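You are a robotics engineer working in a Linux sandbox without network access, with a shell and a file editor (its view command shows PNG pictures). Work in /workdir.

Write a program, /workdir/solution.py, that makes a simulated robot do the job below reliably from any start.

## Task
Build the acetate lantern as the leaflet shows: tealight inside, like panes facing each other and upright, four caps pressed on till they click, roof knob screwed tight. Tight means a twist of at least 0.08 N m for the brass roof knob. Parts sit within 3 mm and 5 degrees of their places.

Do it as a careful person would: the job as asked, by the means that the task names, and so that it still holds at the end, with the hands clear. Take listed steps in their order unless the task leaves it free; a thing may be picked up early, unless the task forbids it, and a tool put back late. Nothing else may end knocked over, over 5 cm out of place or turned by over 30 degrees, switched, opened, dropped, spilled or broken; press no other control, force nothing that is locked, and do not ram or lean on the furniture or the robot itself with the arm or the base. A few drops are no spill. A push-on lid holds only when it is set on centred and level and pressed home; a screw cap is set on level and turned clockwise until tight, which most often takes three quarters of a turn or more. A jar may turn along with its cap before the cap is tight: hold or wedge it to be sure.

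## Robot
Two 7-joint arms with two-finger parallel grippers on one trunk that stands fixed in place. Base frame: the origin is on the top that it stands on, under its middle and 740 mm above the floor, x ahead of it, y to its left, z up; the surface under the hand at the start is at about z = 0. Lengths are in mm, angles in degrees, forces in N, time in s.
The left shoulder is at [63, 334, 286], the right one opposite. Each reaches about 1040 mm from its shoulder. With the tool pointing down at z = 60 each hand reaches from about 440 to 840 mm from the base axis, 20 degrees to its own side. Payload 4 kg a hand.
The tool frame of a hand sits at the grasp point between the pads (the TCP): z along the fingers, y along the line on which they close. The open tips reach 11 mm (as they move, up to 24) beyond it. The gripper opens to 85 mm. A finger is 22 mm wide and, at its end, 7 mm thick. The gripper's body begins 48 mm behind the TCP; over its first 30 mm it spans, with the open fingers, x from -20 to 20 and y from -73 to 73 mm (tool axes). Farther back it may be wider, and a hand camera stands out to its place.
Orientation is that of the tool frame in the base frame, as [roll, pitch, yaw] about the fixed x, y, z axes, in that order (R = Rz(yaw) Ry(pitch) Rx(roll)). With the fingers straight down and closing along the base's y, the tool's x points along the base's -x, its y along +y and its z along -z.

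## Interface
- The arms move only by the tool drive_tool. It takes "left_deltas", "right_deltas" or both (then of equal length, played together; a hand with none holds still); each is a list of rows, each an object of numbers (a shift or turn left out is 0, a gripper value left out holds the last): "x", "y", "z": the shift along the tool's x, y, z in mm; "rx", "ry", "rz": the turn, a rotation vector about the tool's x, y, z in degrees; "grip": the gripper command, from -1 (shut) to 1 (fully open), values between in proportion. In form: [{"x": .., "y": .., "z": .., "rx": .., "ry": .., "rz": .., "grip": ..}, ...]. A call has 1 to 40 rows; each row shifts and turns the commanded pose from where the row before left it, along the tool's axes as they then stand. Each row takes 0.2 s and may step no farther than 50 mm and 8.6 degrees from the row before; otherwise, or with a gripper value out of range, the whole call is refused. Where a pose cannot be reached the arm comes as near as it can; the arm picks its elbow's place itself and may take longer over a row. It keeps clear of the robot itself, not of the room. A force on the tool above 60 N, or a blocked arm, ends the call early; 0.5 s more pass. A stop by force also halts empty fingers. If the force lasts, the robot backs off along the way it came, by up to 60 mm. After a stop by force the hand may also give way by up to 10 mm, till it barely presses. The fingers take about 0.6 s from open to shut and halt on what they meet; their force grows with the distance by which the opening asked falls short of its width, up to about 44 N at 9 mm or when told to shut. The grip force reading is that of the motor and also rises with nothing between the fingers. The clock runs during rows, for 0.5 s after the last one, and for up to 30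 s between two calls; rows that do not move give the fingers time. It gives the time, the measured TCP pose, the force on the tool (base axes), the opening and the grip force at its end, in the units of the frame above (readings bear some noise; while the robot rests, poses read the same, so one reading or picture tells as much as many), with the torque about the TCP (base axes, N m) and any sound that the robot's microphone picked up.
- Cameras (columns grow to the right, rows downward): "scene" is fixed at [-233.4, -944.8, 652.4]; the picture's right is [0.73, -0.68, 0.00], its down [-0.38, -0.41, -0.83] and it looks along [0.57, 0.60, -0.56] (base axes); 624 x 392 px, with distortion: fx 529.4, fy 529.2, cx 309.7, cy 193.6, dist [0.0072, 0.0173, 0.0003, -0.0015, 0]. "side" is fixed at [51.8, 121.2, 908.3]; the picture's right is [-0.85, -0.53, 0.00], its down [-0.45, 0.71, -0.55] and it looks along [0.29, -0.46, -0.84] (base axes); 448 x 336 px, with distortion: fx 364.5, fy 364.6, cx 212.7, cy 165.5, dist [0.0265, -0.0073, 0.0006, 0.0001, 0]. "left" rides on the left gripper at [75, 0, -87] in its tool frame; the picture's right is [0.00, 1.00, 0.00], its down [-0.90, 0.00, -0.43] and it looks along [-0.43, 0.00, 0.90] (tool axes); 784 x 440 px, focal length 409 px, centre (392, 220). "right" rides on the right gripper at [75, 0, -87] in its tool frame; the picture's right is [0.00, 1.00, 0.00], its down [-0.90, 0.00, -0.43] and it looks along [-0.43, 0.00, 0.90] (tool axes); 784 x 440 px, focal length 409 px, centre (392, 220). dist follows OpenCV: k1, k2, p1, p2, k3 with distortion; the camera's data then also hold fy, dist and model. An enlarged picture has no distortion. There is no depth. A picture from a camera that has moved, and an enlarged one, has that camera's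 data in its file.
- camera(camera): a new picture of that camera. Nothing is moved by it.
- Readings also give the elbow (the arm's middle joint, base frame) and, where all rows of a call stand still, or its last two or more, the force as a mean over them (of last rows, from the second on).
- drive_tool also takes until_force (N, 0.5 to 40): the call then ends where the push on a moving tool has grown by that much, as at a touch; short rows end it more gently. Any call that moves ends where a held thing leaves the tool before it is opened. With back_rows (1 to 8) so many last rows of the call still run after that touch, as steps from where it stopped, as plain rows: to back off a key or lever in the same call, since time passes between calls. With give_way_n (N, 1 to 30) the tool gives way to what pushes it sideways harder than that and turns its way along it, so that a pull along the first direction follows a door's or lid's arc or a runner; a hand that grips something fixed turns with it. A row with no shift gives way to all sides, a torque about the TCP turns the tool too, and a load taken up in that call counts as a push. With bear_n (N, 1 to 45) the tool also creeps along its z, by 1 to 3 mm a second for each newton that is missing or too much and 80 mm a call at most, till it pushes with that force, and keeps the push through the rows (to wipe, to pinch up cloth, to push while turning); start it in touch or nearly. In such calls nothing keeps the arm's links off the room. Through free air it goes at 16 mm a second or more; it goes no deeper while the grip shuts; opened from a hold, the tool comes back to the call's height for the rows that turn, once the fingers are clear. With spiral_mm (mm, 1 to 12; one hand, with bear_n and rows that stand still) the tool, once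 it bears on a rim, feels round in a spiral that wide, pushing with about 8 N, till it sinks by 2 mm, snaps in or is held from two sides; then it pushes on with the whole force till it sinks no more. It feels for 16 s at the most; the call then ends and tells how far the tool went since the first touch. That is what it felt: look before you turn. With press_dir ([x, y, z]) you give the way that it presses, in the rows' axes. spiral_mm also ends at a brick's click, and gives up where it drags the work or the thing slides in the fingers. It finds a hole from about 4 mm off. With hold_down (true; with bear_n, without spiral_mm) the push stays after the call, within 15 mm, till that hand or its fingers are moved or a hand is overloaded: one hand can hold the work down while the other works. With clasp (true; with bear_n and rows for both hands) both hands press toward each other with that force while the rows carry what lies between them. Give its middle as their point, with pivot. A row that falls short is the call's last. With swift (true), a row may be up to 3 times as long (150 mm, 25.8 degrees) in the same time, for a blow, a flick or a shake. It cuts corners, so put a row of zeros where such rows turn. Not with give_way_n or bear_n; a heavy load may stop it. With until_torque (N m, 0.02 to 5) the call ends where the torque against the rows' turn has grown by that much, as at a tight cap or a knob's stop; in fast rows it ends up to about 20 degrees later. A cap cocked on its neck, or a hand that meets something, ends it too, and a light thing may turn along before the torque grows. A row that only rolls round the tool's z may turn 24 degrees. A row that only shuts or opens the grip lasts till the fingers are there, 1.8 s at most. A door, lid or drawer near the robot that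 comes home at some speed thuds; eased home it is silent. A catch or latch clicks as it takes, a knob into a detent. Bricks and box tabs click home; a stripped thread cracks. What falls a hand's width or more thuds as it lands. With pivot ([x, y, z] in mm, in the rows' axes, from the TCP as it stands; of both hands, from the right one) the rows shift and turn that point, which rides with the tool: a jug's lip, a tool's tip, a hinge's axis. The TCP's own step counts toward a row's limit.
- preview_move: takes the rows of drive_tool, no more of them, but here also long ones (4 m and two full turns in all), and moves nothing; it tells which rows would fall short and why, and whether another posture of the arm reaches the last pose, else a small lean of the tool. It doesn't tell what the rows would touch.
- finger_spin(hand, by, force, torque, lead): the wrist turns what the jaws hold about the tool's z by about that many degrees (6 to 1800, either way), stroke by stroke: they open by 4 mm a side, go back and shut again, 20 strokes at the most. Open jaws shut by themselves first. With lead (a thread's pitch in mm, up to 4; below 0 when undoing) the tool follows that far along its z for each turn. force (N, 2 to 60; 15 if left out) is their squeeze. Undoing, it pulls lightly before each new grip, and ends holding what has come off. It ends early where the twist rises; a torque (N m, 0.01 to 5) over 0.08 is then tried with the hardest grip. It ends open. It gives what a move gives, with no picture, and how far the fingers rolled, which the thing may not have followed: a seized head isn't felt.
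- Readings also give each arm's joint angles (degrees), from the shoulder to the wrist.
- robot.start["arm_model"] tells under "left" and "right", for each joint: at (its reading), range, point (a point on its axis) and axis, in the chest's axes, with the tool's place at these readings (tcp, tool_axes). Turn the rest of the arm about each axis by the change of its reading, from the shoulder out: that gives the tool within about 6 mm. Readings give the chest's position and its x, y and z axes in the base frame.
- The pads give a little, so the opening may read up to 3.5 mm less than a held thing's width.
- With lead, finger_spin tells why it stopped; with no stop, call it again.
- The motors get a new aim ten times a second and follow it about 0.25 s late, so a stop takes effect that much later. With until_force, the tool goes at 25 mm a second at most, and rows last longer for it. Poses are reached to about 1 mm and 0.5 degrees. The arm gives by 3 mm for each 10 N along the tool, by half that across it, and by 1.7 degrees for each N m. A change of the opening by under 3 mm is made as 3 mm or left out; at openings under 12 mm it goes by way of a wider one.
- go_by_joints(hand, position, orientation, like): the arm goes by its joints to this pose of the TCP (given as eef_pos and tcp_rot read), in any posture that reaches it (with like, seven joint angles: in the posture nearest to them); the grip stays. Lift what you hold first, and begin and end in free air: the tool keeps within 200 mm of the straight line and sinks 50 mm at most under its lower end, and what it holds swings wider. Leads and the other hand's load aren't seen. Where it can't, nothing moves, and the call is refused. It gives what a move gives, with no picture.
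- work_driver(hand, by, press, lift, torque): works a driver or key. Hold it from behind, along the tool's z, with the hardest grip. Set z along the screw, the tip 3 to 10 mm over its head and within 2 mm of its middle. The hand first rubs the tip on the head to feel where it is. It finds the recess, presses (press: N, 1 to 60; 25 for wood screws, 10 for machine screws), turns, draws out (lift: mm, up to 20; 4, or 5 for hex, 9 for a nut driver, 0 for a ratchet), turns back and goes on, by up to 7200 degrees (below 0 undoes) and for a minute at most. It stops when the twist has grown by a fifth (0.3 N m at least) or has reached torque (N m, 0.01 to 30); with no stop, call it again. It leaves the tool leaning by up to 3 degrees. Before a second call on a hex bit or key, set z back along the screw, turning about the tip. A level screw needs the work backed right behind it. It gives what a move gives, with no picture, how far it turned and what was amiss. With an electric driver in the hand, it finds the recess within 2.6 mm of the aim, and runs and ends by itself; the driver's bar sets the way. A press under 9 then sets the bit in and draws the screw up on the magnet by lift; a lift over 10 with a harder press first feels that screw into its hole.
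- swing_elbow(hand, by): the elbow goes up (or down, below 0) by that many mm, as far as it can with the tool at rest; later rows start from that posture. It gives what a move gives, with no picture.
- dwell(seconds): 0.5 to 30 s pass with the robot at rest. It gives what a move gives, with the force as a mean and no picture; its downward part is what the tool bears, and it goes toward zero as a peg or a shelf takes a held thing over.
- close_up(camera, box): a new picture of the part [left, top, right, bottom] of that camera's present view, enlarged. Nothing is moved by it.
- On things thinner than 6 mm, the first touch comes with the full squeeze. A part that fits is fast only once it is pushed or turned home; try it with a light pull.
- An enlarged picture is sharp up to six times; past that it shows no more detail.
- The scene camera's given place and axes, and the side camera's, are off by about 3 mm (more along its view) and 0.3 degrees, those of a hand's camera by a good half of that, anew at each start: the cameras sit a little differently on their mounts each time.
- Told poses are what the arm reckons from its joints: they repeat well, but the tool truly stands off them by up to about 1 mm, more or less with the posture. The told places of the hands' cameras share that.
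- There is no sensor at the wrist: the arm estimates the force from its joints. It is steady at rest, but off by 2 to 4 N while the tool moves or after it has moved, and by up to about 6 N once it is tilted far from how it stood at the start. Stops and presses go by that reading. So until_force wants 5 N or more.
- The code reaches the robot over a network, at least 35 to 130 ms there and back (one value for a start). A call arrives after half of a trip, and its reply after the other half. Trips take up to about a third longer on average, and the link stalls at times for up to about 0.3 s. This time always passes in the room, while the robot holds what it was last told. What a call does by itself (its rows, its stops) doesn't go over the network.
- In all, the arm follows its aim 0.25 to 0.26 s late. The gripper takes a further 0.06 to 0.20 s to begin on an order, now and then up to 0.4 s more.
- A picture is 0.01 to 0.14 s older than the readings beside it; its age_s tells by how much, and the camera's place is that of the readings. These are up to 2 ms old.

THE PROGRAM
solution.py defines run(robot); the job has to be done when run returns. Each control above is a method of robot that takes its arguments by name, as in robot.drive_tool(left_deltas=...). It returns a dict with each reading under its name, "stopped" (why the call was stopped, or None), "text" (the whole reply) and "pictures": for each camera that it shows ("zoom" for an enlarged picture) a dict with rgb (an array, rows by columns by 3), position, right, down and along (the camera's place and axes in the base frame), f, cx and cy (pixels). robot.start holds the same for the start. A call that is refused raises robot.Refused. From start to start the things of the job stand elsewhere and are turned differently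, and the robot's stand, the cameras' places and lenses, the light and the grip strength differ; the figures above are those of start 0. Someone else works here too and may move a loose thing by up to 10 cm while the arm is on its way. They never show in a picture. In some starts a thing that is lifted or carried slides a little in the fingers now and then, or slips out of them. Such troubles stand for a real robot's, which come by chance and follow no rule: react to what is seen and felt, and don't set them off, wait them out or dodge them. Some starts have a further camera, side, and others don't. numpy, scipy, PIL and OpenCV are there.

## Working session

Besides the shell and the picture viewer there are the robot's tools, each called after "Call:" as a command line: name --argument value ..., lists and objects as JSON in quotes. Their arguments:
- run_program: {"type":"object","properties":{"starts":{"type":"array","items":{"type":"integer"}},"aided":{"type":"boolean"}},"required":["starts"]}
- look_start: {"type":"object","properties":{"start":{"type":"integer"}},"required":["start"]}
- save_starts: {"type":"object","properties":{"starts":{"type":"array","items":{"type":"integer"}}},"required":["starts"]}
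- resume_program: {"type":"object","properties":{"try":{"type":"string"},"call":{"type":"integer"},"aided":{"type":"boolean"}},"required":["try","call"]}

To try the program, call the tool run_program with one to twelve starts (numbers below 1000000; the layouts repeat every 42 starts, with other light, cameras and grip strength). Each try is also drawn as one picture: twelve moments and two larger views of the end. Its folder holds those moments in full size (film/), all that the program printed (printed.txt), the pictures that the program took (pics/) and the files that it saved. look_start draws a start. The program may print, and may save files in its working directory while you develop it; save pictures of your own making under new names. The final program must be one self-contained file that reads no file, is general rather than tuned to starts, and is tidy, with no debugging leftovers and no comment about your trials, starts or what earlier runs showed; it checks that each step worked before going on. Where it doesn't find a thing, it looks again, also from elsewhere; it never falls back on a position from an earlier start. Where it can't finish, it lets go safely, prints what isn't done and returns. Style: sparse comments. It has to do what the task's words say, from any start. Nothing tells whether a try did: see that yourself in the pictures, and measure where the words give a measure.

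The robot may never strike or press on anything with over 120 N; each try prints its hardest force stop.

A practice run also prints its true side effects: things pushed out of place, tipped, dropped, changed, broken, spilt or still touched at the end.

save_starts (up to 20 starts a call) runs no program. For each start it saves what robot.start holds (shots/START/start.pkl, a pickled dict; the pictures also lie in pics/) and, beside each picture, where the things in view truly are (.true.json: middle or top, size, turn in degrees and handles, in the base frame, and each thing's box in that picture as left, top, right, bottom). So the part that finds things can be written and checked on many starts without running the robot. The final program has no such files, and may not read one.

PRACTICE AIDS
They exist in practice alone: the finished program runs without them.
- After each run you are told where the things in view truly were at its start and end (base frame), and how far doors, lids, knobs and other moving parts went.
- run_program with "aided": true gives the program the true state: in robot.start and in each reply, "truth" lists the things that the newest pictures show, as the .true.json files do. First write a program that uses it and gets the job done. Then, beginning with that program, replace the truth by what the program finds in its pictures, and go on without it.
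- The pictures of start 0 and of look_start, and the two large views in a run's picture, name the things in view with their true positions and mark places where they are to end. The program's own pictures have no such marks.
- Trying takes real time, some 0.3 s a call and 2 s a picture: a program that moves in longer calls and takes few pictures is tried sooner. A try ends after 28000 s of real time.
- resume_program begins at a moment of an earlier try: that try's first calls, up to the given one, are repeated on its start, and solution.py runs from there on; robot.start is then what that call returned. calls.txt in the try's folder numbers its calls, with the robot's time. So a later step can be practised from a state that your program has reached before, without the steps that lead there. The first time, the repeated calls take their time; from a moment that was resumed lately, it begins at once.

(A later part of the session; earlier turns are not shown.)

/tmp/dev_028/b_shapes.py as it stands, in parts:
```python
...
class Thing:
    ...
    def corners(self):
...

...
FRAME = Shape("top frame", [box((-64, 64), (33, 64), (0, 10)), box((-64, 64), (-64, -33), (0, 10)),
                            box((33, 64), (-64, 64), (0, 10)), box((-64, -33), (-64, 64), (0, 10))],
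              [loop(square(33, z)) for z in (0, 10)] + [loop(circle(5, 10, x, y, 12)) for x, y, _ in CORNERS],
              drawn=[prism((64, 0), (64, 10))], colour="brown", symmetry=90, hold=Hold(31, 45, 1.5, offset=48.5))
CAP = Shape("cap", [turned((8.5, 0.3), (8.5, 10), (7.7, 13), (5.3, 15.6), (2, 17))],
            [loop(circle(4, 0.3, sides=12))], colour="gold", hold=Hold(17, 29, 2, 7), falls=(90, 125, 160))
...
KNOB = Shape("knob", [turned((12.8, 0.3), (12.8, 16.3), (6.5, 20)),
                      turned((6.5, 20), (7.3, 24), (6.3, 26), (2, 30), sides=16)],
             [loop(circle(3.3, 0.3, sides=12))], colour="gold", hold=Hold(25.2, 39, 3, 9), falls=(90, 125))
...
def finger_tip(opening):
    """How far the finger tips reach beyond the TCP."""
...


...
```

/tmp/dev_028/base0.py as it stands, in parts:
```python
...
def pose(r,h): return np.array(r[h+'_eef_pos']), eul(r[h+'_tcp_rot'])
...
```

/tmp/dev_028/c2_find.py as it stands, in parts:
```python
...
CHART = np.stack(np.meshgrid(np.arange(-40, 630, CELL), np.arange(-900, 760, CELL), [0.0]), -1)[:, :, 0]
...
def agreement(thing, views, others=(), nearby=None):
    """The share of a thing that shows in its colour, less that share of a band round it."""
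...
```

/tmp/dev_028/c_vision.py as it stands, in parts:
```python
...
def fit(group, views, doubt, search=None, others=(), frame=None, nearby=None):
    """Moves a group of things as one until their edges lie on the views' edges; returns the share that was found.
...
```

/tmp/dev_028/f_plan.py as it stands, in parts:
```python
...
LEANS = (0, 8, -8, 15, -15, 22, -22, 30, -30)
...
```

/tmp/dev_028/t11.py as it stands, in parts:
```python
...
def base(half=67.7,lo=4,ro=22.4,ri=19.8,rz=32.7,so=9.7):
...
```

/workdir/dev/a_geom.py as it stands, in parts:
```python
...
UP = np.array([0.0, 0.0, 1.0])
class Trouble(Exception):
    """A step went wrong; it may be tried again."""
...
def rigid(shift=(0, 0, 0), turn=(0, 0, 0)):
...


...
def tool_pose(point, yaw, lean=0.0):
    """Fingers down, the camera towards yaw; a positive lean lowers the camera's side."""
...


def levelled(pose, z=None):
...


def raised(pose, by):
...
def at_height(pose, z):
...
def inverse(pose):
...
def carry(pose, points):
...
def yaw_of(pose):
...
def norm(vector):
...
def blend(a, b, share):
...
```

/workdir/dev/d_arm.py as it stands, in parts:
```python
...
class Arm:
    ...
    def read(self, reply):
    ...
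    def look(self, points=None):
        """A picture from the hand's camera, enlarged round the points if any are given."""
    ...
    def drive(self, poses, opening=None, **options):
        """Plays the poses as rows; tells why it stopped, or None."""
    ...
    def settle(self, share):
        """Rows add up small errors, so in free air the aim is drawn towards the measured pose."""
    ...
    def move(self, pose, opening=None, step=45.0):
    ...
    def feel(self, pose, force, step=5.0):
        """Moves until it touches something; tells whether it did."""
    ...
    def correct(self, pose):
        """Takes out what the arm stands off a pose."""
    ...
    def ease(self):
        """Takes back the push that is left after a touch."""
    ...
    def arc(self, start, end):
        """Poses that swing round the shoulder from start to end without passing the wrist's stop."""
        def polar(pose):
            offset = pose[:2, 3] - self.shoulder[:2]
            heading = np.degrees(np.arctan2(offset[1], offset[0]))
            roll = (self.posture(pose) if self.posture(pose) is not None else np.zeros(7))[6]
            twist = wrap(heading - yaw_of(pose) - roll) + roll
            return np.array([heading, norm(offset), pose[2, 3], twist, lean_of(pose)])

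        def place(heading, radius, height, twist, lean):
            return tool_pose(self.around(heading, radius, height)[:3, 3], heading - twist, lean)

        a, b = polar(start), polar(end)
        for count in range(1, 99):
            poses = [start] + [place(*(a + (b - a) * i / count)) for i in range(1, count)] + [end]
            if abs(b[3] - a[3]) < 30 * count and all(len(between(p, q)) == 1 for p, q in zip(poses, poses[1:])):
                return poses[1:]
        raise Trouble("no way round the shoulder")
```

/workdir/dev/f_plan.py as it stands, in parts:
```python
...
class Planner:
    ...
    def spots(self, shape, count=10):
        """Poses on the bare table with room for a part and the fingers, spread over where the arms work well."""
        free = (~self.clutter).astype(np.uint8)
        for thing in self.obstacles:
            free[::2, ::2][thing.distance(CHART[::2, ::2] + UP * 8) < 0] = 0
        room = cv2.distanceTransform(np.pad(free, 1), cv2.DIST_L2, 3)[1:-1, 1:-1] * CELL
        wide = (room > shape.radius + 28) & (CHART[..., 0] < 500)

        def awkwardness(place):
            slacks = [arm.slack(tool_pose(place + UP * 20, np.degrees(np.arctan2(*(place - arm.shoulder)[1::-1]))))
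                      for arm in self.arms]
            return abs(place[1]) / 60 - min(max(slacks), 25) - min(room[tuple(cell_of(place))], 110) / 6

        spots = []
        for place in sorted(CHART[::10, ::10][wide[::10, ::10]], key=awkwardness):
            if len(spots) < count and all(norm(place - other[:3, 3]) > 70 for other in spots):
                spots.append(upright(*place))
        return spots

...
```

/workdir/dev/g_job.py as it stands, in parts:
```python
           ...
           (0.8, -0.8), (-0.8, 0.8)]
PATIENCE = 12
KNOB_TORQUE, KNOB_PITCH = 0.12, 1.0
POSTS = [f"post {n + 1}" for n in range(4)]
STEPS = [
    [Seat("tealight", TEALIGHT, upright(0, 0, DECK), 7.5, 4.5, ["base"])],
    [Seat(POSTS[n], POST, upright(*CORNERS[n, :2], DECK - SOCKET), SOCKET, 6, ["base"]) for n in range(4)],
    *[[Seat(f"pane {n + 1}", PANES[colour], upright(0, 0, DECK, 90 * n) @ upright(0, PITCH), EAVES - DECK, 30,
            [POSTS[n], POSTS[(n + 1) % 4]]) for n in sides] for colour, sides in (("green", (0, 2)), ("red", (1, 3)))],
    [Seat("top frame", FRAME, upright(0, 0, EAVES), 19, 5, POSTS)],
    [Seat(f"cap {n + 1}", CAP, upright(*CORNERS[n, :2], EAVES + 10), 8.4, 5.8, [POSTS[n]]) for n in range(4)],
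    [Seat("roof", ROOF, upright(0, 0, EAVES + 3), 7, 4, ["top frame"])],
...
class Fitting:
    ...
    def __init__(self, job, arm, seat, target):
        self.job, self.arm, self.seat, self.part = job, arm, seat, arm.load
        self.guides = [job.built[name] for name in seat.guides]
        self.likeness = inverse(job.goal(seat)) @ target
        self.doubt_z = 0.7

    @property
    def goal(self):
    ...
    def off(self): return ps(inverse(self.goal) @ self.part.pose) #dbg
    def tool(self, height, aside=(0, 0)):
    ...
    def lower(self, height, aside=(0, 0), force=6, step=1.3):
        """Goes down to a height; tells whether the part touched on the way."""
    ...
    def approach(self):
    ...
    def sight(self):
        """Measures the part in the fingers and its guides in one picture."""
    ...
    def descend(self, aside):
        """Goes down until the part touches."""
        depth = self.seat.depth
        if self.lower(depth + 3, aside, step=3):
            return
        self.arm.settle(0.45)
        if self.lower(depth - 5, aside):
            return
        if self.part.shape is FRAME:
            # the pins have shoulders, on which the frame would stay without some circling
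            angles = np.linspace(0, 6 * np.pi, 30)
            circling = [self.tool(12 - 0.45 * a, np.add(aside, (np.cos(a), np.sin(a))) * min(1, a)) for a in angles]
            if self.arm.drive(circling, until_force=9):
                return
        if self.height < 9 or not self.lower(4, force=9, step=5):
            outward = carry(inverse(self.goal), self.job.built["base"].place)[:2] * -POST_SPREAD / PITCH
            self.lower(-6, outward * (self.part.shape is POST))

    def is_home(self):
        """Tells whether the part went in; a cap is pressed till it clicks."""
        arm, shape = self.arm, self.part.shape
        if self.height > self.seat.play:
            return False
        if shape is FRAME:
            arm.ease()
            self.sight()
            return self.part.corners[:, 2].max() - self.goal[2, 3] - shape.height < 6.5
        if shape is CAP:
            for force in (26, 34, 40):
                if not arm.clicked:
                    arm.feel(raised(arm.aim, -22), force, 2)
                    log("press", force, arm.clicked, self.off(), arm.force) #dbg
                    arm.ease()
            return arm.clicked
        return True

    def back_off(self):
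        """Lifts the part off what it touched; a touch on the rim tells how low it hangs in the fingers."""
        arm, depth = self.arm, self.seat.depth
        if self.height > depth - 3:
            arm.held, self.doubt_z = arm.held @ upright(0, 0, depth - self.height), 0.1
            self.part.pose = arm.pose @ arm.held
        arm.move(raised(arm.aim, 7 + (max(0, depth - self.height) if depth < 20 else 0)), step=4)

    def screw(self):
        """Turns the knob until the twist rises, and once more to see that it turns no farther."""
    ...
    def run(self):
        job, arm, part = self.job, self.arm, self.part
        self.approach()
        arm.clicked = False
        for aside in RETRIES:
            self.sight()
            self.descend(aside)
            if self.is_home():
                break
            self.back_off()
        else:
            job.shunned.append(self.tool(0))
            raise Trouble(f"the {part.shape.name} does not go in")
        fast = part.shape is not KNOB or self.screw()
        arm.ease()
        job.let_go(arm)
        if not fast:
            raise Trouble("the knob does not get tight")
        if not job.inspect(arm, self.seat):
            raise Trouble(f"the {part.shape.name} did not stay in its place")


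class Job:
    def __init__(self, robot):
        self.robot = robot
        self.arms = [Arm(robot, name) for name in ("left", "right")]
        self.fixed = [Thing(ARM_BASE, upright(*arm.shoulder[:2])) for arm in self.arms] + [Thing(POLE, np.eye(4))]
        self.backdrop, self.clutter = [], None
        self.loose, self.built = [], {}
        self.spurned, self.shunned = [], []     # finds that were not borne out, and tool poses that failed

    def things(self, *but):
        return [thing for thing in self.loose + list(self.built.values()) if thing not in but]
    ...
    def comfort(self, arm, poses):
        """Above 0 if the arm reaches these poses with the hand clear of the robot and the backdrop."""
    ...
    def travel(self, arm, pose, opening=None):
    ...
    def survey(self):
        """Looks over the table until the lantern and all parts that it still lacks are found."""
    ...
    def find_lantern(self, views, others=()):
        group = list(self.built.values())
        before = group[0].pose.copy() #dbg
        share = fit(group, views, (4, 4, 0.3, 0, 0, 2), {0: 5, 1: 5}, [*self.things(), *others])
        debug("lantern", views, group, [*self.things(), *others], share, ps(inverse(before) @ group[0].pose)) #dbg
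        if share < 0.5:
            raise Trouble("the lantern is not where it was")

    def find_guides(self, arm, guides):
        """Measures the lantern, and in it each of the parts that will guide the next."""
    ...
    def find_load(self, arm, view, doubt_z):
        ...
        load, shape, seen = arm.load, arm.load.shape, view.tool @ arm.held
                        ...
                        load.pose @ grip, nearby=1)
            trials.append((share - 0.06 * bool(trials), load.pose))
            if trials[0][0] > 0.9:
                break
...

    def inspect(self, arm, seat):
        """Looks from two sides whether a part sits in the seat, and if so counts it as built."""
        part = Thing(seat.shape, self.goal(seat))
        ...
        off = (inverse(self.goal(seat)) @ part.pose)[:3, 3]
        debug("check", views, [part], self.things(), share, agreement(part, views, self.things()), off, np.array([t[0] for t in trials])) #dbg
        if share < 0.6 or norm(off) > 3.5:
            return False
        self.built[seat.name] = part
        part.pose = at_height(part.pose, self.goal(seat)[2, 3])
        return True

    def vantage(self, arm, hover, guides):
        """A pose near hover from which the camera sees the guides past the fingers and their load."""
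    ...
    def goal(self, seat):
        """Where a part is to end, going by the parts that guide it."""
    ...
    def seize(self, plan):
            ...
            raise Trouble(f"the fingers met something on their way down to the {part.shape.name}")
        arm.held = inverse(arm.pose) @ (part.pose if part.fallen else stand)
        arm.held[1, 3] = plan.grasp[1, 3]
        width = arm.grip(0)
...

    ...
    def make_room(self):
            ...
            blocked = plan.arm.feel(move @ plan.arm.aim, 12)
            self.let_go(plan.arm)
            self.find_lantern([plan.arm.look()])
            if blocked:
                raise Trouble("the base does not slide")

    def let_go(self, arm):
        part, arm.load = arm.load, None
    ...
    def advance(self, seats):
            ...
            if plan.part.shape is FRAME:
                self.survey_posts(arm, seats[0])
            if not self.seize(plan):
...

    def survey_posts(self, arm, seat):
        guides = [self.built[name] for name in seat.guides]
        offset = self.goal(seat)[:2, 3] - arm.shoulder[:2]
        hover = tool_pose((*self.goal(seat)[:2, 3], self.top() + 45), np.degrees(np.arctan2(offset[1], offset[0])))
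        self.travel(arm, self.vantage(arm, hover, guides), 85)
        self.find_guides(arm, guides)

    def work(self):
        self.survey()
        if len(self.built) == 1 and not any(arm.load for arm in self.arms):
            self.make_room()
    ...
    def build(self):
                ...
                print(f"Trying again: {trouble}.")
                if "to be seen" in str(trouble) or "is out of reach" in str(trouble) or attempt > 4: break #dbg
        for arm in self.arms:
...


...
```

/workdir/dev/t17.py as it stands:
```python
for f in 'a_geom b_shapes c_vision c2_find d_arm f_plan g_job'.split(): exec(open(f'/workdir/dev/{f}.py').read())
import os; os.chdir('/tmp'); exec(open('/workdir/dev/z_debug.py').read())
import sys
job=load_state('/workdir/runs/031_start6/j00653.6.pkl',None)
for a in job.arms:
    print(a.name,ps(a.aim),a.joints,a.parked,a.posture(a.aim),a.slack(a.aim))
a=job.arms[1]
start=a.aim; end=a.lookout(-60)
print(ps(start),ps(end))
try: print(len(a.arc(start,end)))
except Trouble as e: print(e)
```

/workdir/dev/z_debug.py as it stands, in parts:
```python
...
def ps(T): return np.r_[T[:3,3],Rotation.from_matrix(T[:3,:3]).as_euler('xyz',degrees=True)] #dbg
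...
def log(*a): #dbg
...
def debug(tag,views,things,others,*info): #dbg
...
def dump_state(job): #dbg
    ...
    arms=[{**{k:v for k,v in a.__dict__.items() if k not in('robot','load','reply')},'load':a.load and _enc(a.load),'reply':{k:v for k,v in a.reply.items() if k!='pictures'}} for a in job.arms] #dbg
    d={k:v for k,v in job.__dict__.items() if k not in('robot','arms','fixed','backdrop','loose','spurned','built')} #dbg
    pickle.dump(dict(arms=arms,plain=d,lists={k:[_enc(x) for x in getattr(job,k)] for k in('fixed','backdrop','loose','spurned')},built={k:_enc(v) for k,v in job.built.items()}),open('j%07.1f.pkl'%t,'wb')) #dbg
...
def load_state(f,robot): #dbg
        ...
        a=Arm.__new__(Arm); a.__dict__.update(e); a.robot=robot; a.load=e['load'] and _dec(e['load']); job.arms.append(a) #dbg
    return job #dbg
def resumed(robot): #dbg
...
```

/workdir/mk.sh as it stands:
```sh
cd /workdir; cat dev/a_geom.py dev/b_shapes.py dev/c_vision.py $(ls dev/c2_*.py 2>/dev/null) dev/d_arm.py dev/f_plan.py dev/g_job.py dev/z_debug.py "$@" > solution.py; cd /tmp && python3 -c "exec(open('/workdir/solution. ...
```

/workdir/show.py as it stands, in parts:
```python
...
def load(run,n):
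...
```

```bash
cd /workdir; mkdir -p bak; cp -r dev bak/dev031; python3 - <<'E'
import re
def sub(f,a,b,n=1):
    s=open(f).read(); assert s.count(a)>=1,(f,a); assert n!=1 or s.count(a)==1,(f,a,s.count(a)); open(f,'w').write(s.replace(a,b))
D='dev/d_arm.py'; G='dev/g_job.py'; F='dev/f_plan.py'
sub(D,'''        a, b = polar(start), polar(end)
        for count in range(1, 99):
            poses = [start] + [place(*(a + (b - a) * i / count)) for i in range(1, count)] + [end]
''','''        a, b = polar(start), polar(end)
        cants = inverse(place(*a)) @ start, inverse(place(*b)) @ end
        for count in range(1, 99):
            poses = [place(*(a + (b - a) * i / count)) @ blend(*cants, i / count) for i in range(count + 1)]
''')
sub(F,"wide = (room > shape.radius + 28) & (CHART[..., 0] < 500)","wide = (room > shape.radius + 28) & (abs(CHART[..., 0] - 325) < 175)")
sub(G,"EAVES + 10), 8.4, 5.8, [POSTS[n]])","EAVES + 11), 7.6, 4.6, [POSTS[n]])")
sub(G,"PATIENCE = 12\n","PATIENCE = 12\nTABLE, SAG = -0.5, 1.2      # where the arms reckon the table to be, and how far a part sinks as it is gripped\n")
sub(G,"        self.doubt_z = 0.7\n","        # a picture tells a small part's height poorly\n        self.doubt_z = min(0.7, norm(np.ptp(self.part.shape.corners, axis=0)) / 140)\n")
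sub(G,'''        if self.part.shape is FRAME:
            # the pins have shoulders, on which the frame would stay without some circling
            angles = np.linspace(0, 6 * np.pi, 30)
            circling = [self.tool(12 - 0.45 * a, np.add(aside, (np.cos(a), np.sin(a))) * min(1, a)) for a in angles]
            if self.arm.drive(circling, until_force=9):
                return
''','''        if self.part.shape is FRAME:
            # lower down the pins have shoulders, which leave less room than their tips
            self.arm.settle(0.6)
            if self.lower(7, aside):
                return
''')
sub(G,'''        """Tells whether the part went in; a cap is pressed till it clicks."""
        arm, shape = self.arm, self.part.shape
        if self.height > self.seat.play:
            return False
        if shape is FRAME:
            arm.ease()
            self.sight()
            return self.part.corners[:, 2].max() - self.goal[2, 3] - shape.height < 6.5
        if shape is CAP:
            for force in (26, 34, 40):
                if not arm.clicked:
                    arm.feel(raised(arm.aim, -22), force, 2)
                    log("press", force, arm.clicked, self.off(), arm.force) #dbg
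                    arm.ease()
            return arm.clicked
        return True
''','''        """Tells whether the part went in; the frame may have tipped in the fingers instead."""
        if self.height > self.seat.play:
            return False
        if self.part.shape is FRAME:
            self.arm.ease()
            self.sight()
            return self.part.corners[:, 2].max() - self.goal[2, 3] - FRAME.height < 6.5
        return True
''')
sub(G,"depth - self.height), 0.1\n","depth - self.height), 0.06\n")
sub(G,'''        fast = part.shape is not KNOB or self.screw()
        arm.ease()
        job.let_go(arm)
        if not fast:
            raise Trouble("the knob does not get tight")
        if not job.inspect(arm, self.seat):
            raise Trouble(f"the {part.shape.name} did not stay in its place")
''','''        if part.shape is CAP and not arm.clicked:
            arm.feel(raised(arm.aim, -22), 20, 2)
            log("press", arm.clicked, self.off(), arm.force) #dbg
        fast = self.screw() if part.shape is KNOB else part.shape is CAP and arm.clicked
        arm.ease()
        job.let_go(arm)
        if fast:
            job.built[self.seat.name] = Thing(part.shape, job.goal(self.seat))
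        elif part.shape is KNOB or not job.confirm(arm, self.seat):
            raise Trouble(f"the {part.shape.name} is not fast in its place")
''')
sub(G,'''        job, arm, part = self.job, self.arm, self.part
        self.approach()
''','''        job, arm, part = self.job, self.arm, self.part
        job.last_tried = arm, self.seat
        self.approach()
''')
sub(G,"        self.spurned, self.shunned = [], []     # finds that were not borne out, and tool poses that failed\n",
"        self.spurned, self.shunned = [], []     # finds that were not borne out, and tool poses that failed\n        self.last_tried = None\n")
sub(G,'''        group = list(self.built.values())
        before = group[0].pose.copy() #dbg
        share = fit(group, views, (4, 4, 0.3, 0, 0, 2)''','''        group = list(self.built.values())
        before = group[0].pose.copy() #dbg
        lift = TABLE - group[0].place[2]
        for thing in group:
            thing.pose = raised(thing.pose, lift)
        share = fit(group, views, (4, 4, 0.3, 0, 0, 2)''')
sub(G,'''            trials.append((share - 0.06 * bool(trials), load.pose))
''','''            moved = abs(seen[2, 3] - load.place[2]) > 4 or shape is FRAME
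            trials.append((share - bool(trials) * (0.06 if moved else 1), load.pose))
''')
sub(G,'''        """Looks from two sides whether a part sits in the seat, and if so counts it as built."""''','''        """Looks from two sides for a part in the seat."""''')
sub(G,'''        debug("check", views, [part], self.things(), share, agreement(part, views, self.things()), off, np.array([t[0] for t in trials])) #dbg
        if share < 0.6 or norm(off) > 3.5:
            return False
        self.built[seat.name] = part
        part.pose = at_height(part.pose, self.goal(seat)[2, 3])
        return True
''','''        colour = agreement(part, views, self.things())
        debug("check", views, [part], self.things(), share, colour, off, np.array([t[0] for t in trials])) #dbg
        if share > 0.5 and share + colour > 1.05 and norm(off) < 4.2:
            return Thing(seat.shape, at_height(part.pose, self.goal(seat)[2, 3]))
        return None

    def press(self, arm, seat):
        """Presses a cap that stands on its pin with the shut fingers; tells whether it clicked."""
        top = carry(self.goal(seat), UP * CAP.height)
        thumbs = [tool_pose(top, yaw_of(arm.aim), lean) @ rigid((0, 0, -finger_tip(0))) for lean in LEANS]
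        thumb = max(thumbs, key=lambda tool: min(3, self.comfort(arm, [tool, raised(tool, 40)])))
        arm.clicked = False
        self.travel(arm, raised(thumb, 12), 0)
        for force in (18, 25, 33):
            if not arm.clicked:
                arm.correct(raised(thumb, 12))
                arm.feel(raised(thumb, -20), force, 2)
                log("thumb", force, arm.clicked, ps(inverse(thumb) @ arm.pose), arm.force) #dbg
                arm.move(raised(thumb, 12))
        arm.move(raised(thumb, 70), 85)
        return arm.clicked

    def confirm(self, arm, seat):
        """Counts a part as built if it is seen in the seat; a cap is pressed home first."""
        part = self.inspect(arm, seat)
        if part and part.shape is CAP and not self.press(arm, seat):
            part = self.inspect(arm, seat)
        if part:
            self.built[seat.name] = part
        return bool(part)
''')
sub(G,'''        arm.held = inverse(arm.pose) @ (part.pose if part.fallen else stand)
''','''        arm.held = inverse(arm.pose) @ (part.pose if part.fallen else raised(stand, -SAG))
''')
sub(G,'''            self.let_go(plan.arm)
            self.find_lantern([plan.arm.look()])
            if blocked:
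                raise Trouble("the base does not slide")
''','''            self.let_go(plan.arm)
            base.pose = levelled(base.pose, TABLE)
            if blocked:
                raise Trouble("the base does not slide")
            self.survey()
''')
sub(G,'''    def survey_posts(self, arm, seat):
        guides = [self.built[name] for name in seat.guides]
        offset = self.goal(seat)[:2, 3] - arm.shoulder[:2]
        hover = tool_pose((*self.goal(seat)[:2, 3], self.top() + 45), np.degrees(np.arctan2(offset[1], offset[0])))
        self.travel(arm, self.vantage(arm, hover, guides), 85)
        self.find_guides(arm, guides)

    def work(self):
        self.survey()
''','''    def look_over(self, arm, seat):
        """Brings the empty hand to where it sees the seat, and measures the seat's guides."""
        guides = [self.built[name] for name in seat.guides]
        offset = self.goal(seat)[:2, 3] - arm.shoulder[:2]
        hover = tool_pose((*self.goal(seat)[:2, 3], self.top() + 45), np.degrees(np.arctan2(offset[1], offset[0])))
        self.travel(arm, self.vantage(arm, hover, guides), 85)
        self.find_guides(arm, guides)

    def look_back(self):
        """A part that was lost on the way into its seat may have dropped in."""
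        (arm, seat), self.last_tried = self.last_tried or (None, None), None
        if seat and seat.name not in self.built and seat.shape is not KNOB and not arm.load:
            self.look_over(arm, seat)
            self.confirm(arm, seat)

    def work(self):
        self.look_back()
        self.survey()
''')
sub(G,"self.survey_posts(arm, seats[0])","self.look_over(arm, seats[0])")
sub(G,'or "is out of reach" in str(trouble) or attempt > 4: break #dbg','or "is out of reach" in str(trouble) or attempt > 3: break #dbg')
sub('dev/z_debug.py',"if k not in('robot','arms','fixed','backdrop','loose','spurned','built')}","if k not in('robot','arms','fixed','backdrop','loose','spurned','built','last_tried')}; d['last_tried']=job.last_tried and (job.arms.index(job.last_tried[0]),job.last_tried[1].name)")
sub('dev/z_debug.py',"    return job #dbg","    lt=job.__dict__.get('last_tried'); job.last_tried=lt and (job.arms[lt[0]],next(s for st in STEPS for s in st if s.name==lt[1])) #dbg\n    return job #dbg")
E
sh mk.sh; python3 dev/t17.py | tail -1; grep -h "check" runs/031*/log.txt | awk '{n=$3; i=4; if($4=="pane"||$4=="frame"){n=$3" "$4; i=5}; printf "%s %s %s\n", n, $i, $(i+1)}' | awk '{s=$(NF-1); c=$NF; if(s+c<1.5) print}' | sort | uniq -c
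```

```text
22
      1 knob 0.56 0.89
      1 knob 0.57 0.90
```

```bash
cd /workdir; sed -i 's/if share > 0.5 and share + colour > 1.05 and norm(off) < 4.2:/if share > 0.6 and share + colour > 1.2 and norm(off) < 4.2:/' dev/g_job.py; sh mk.sh
```

```text
(no output)
```

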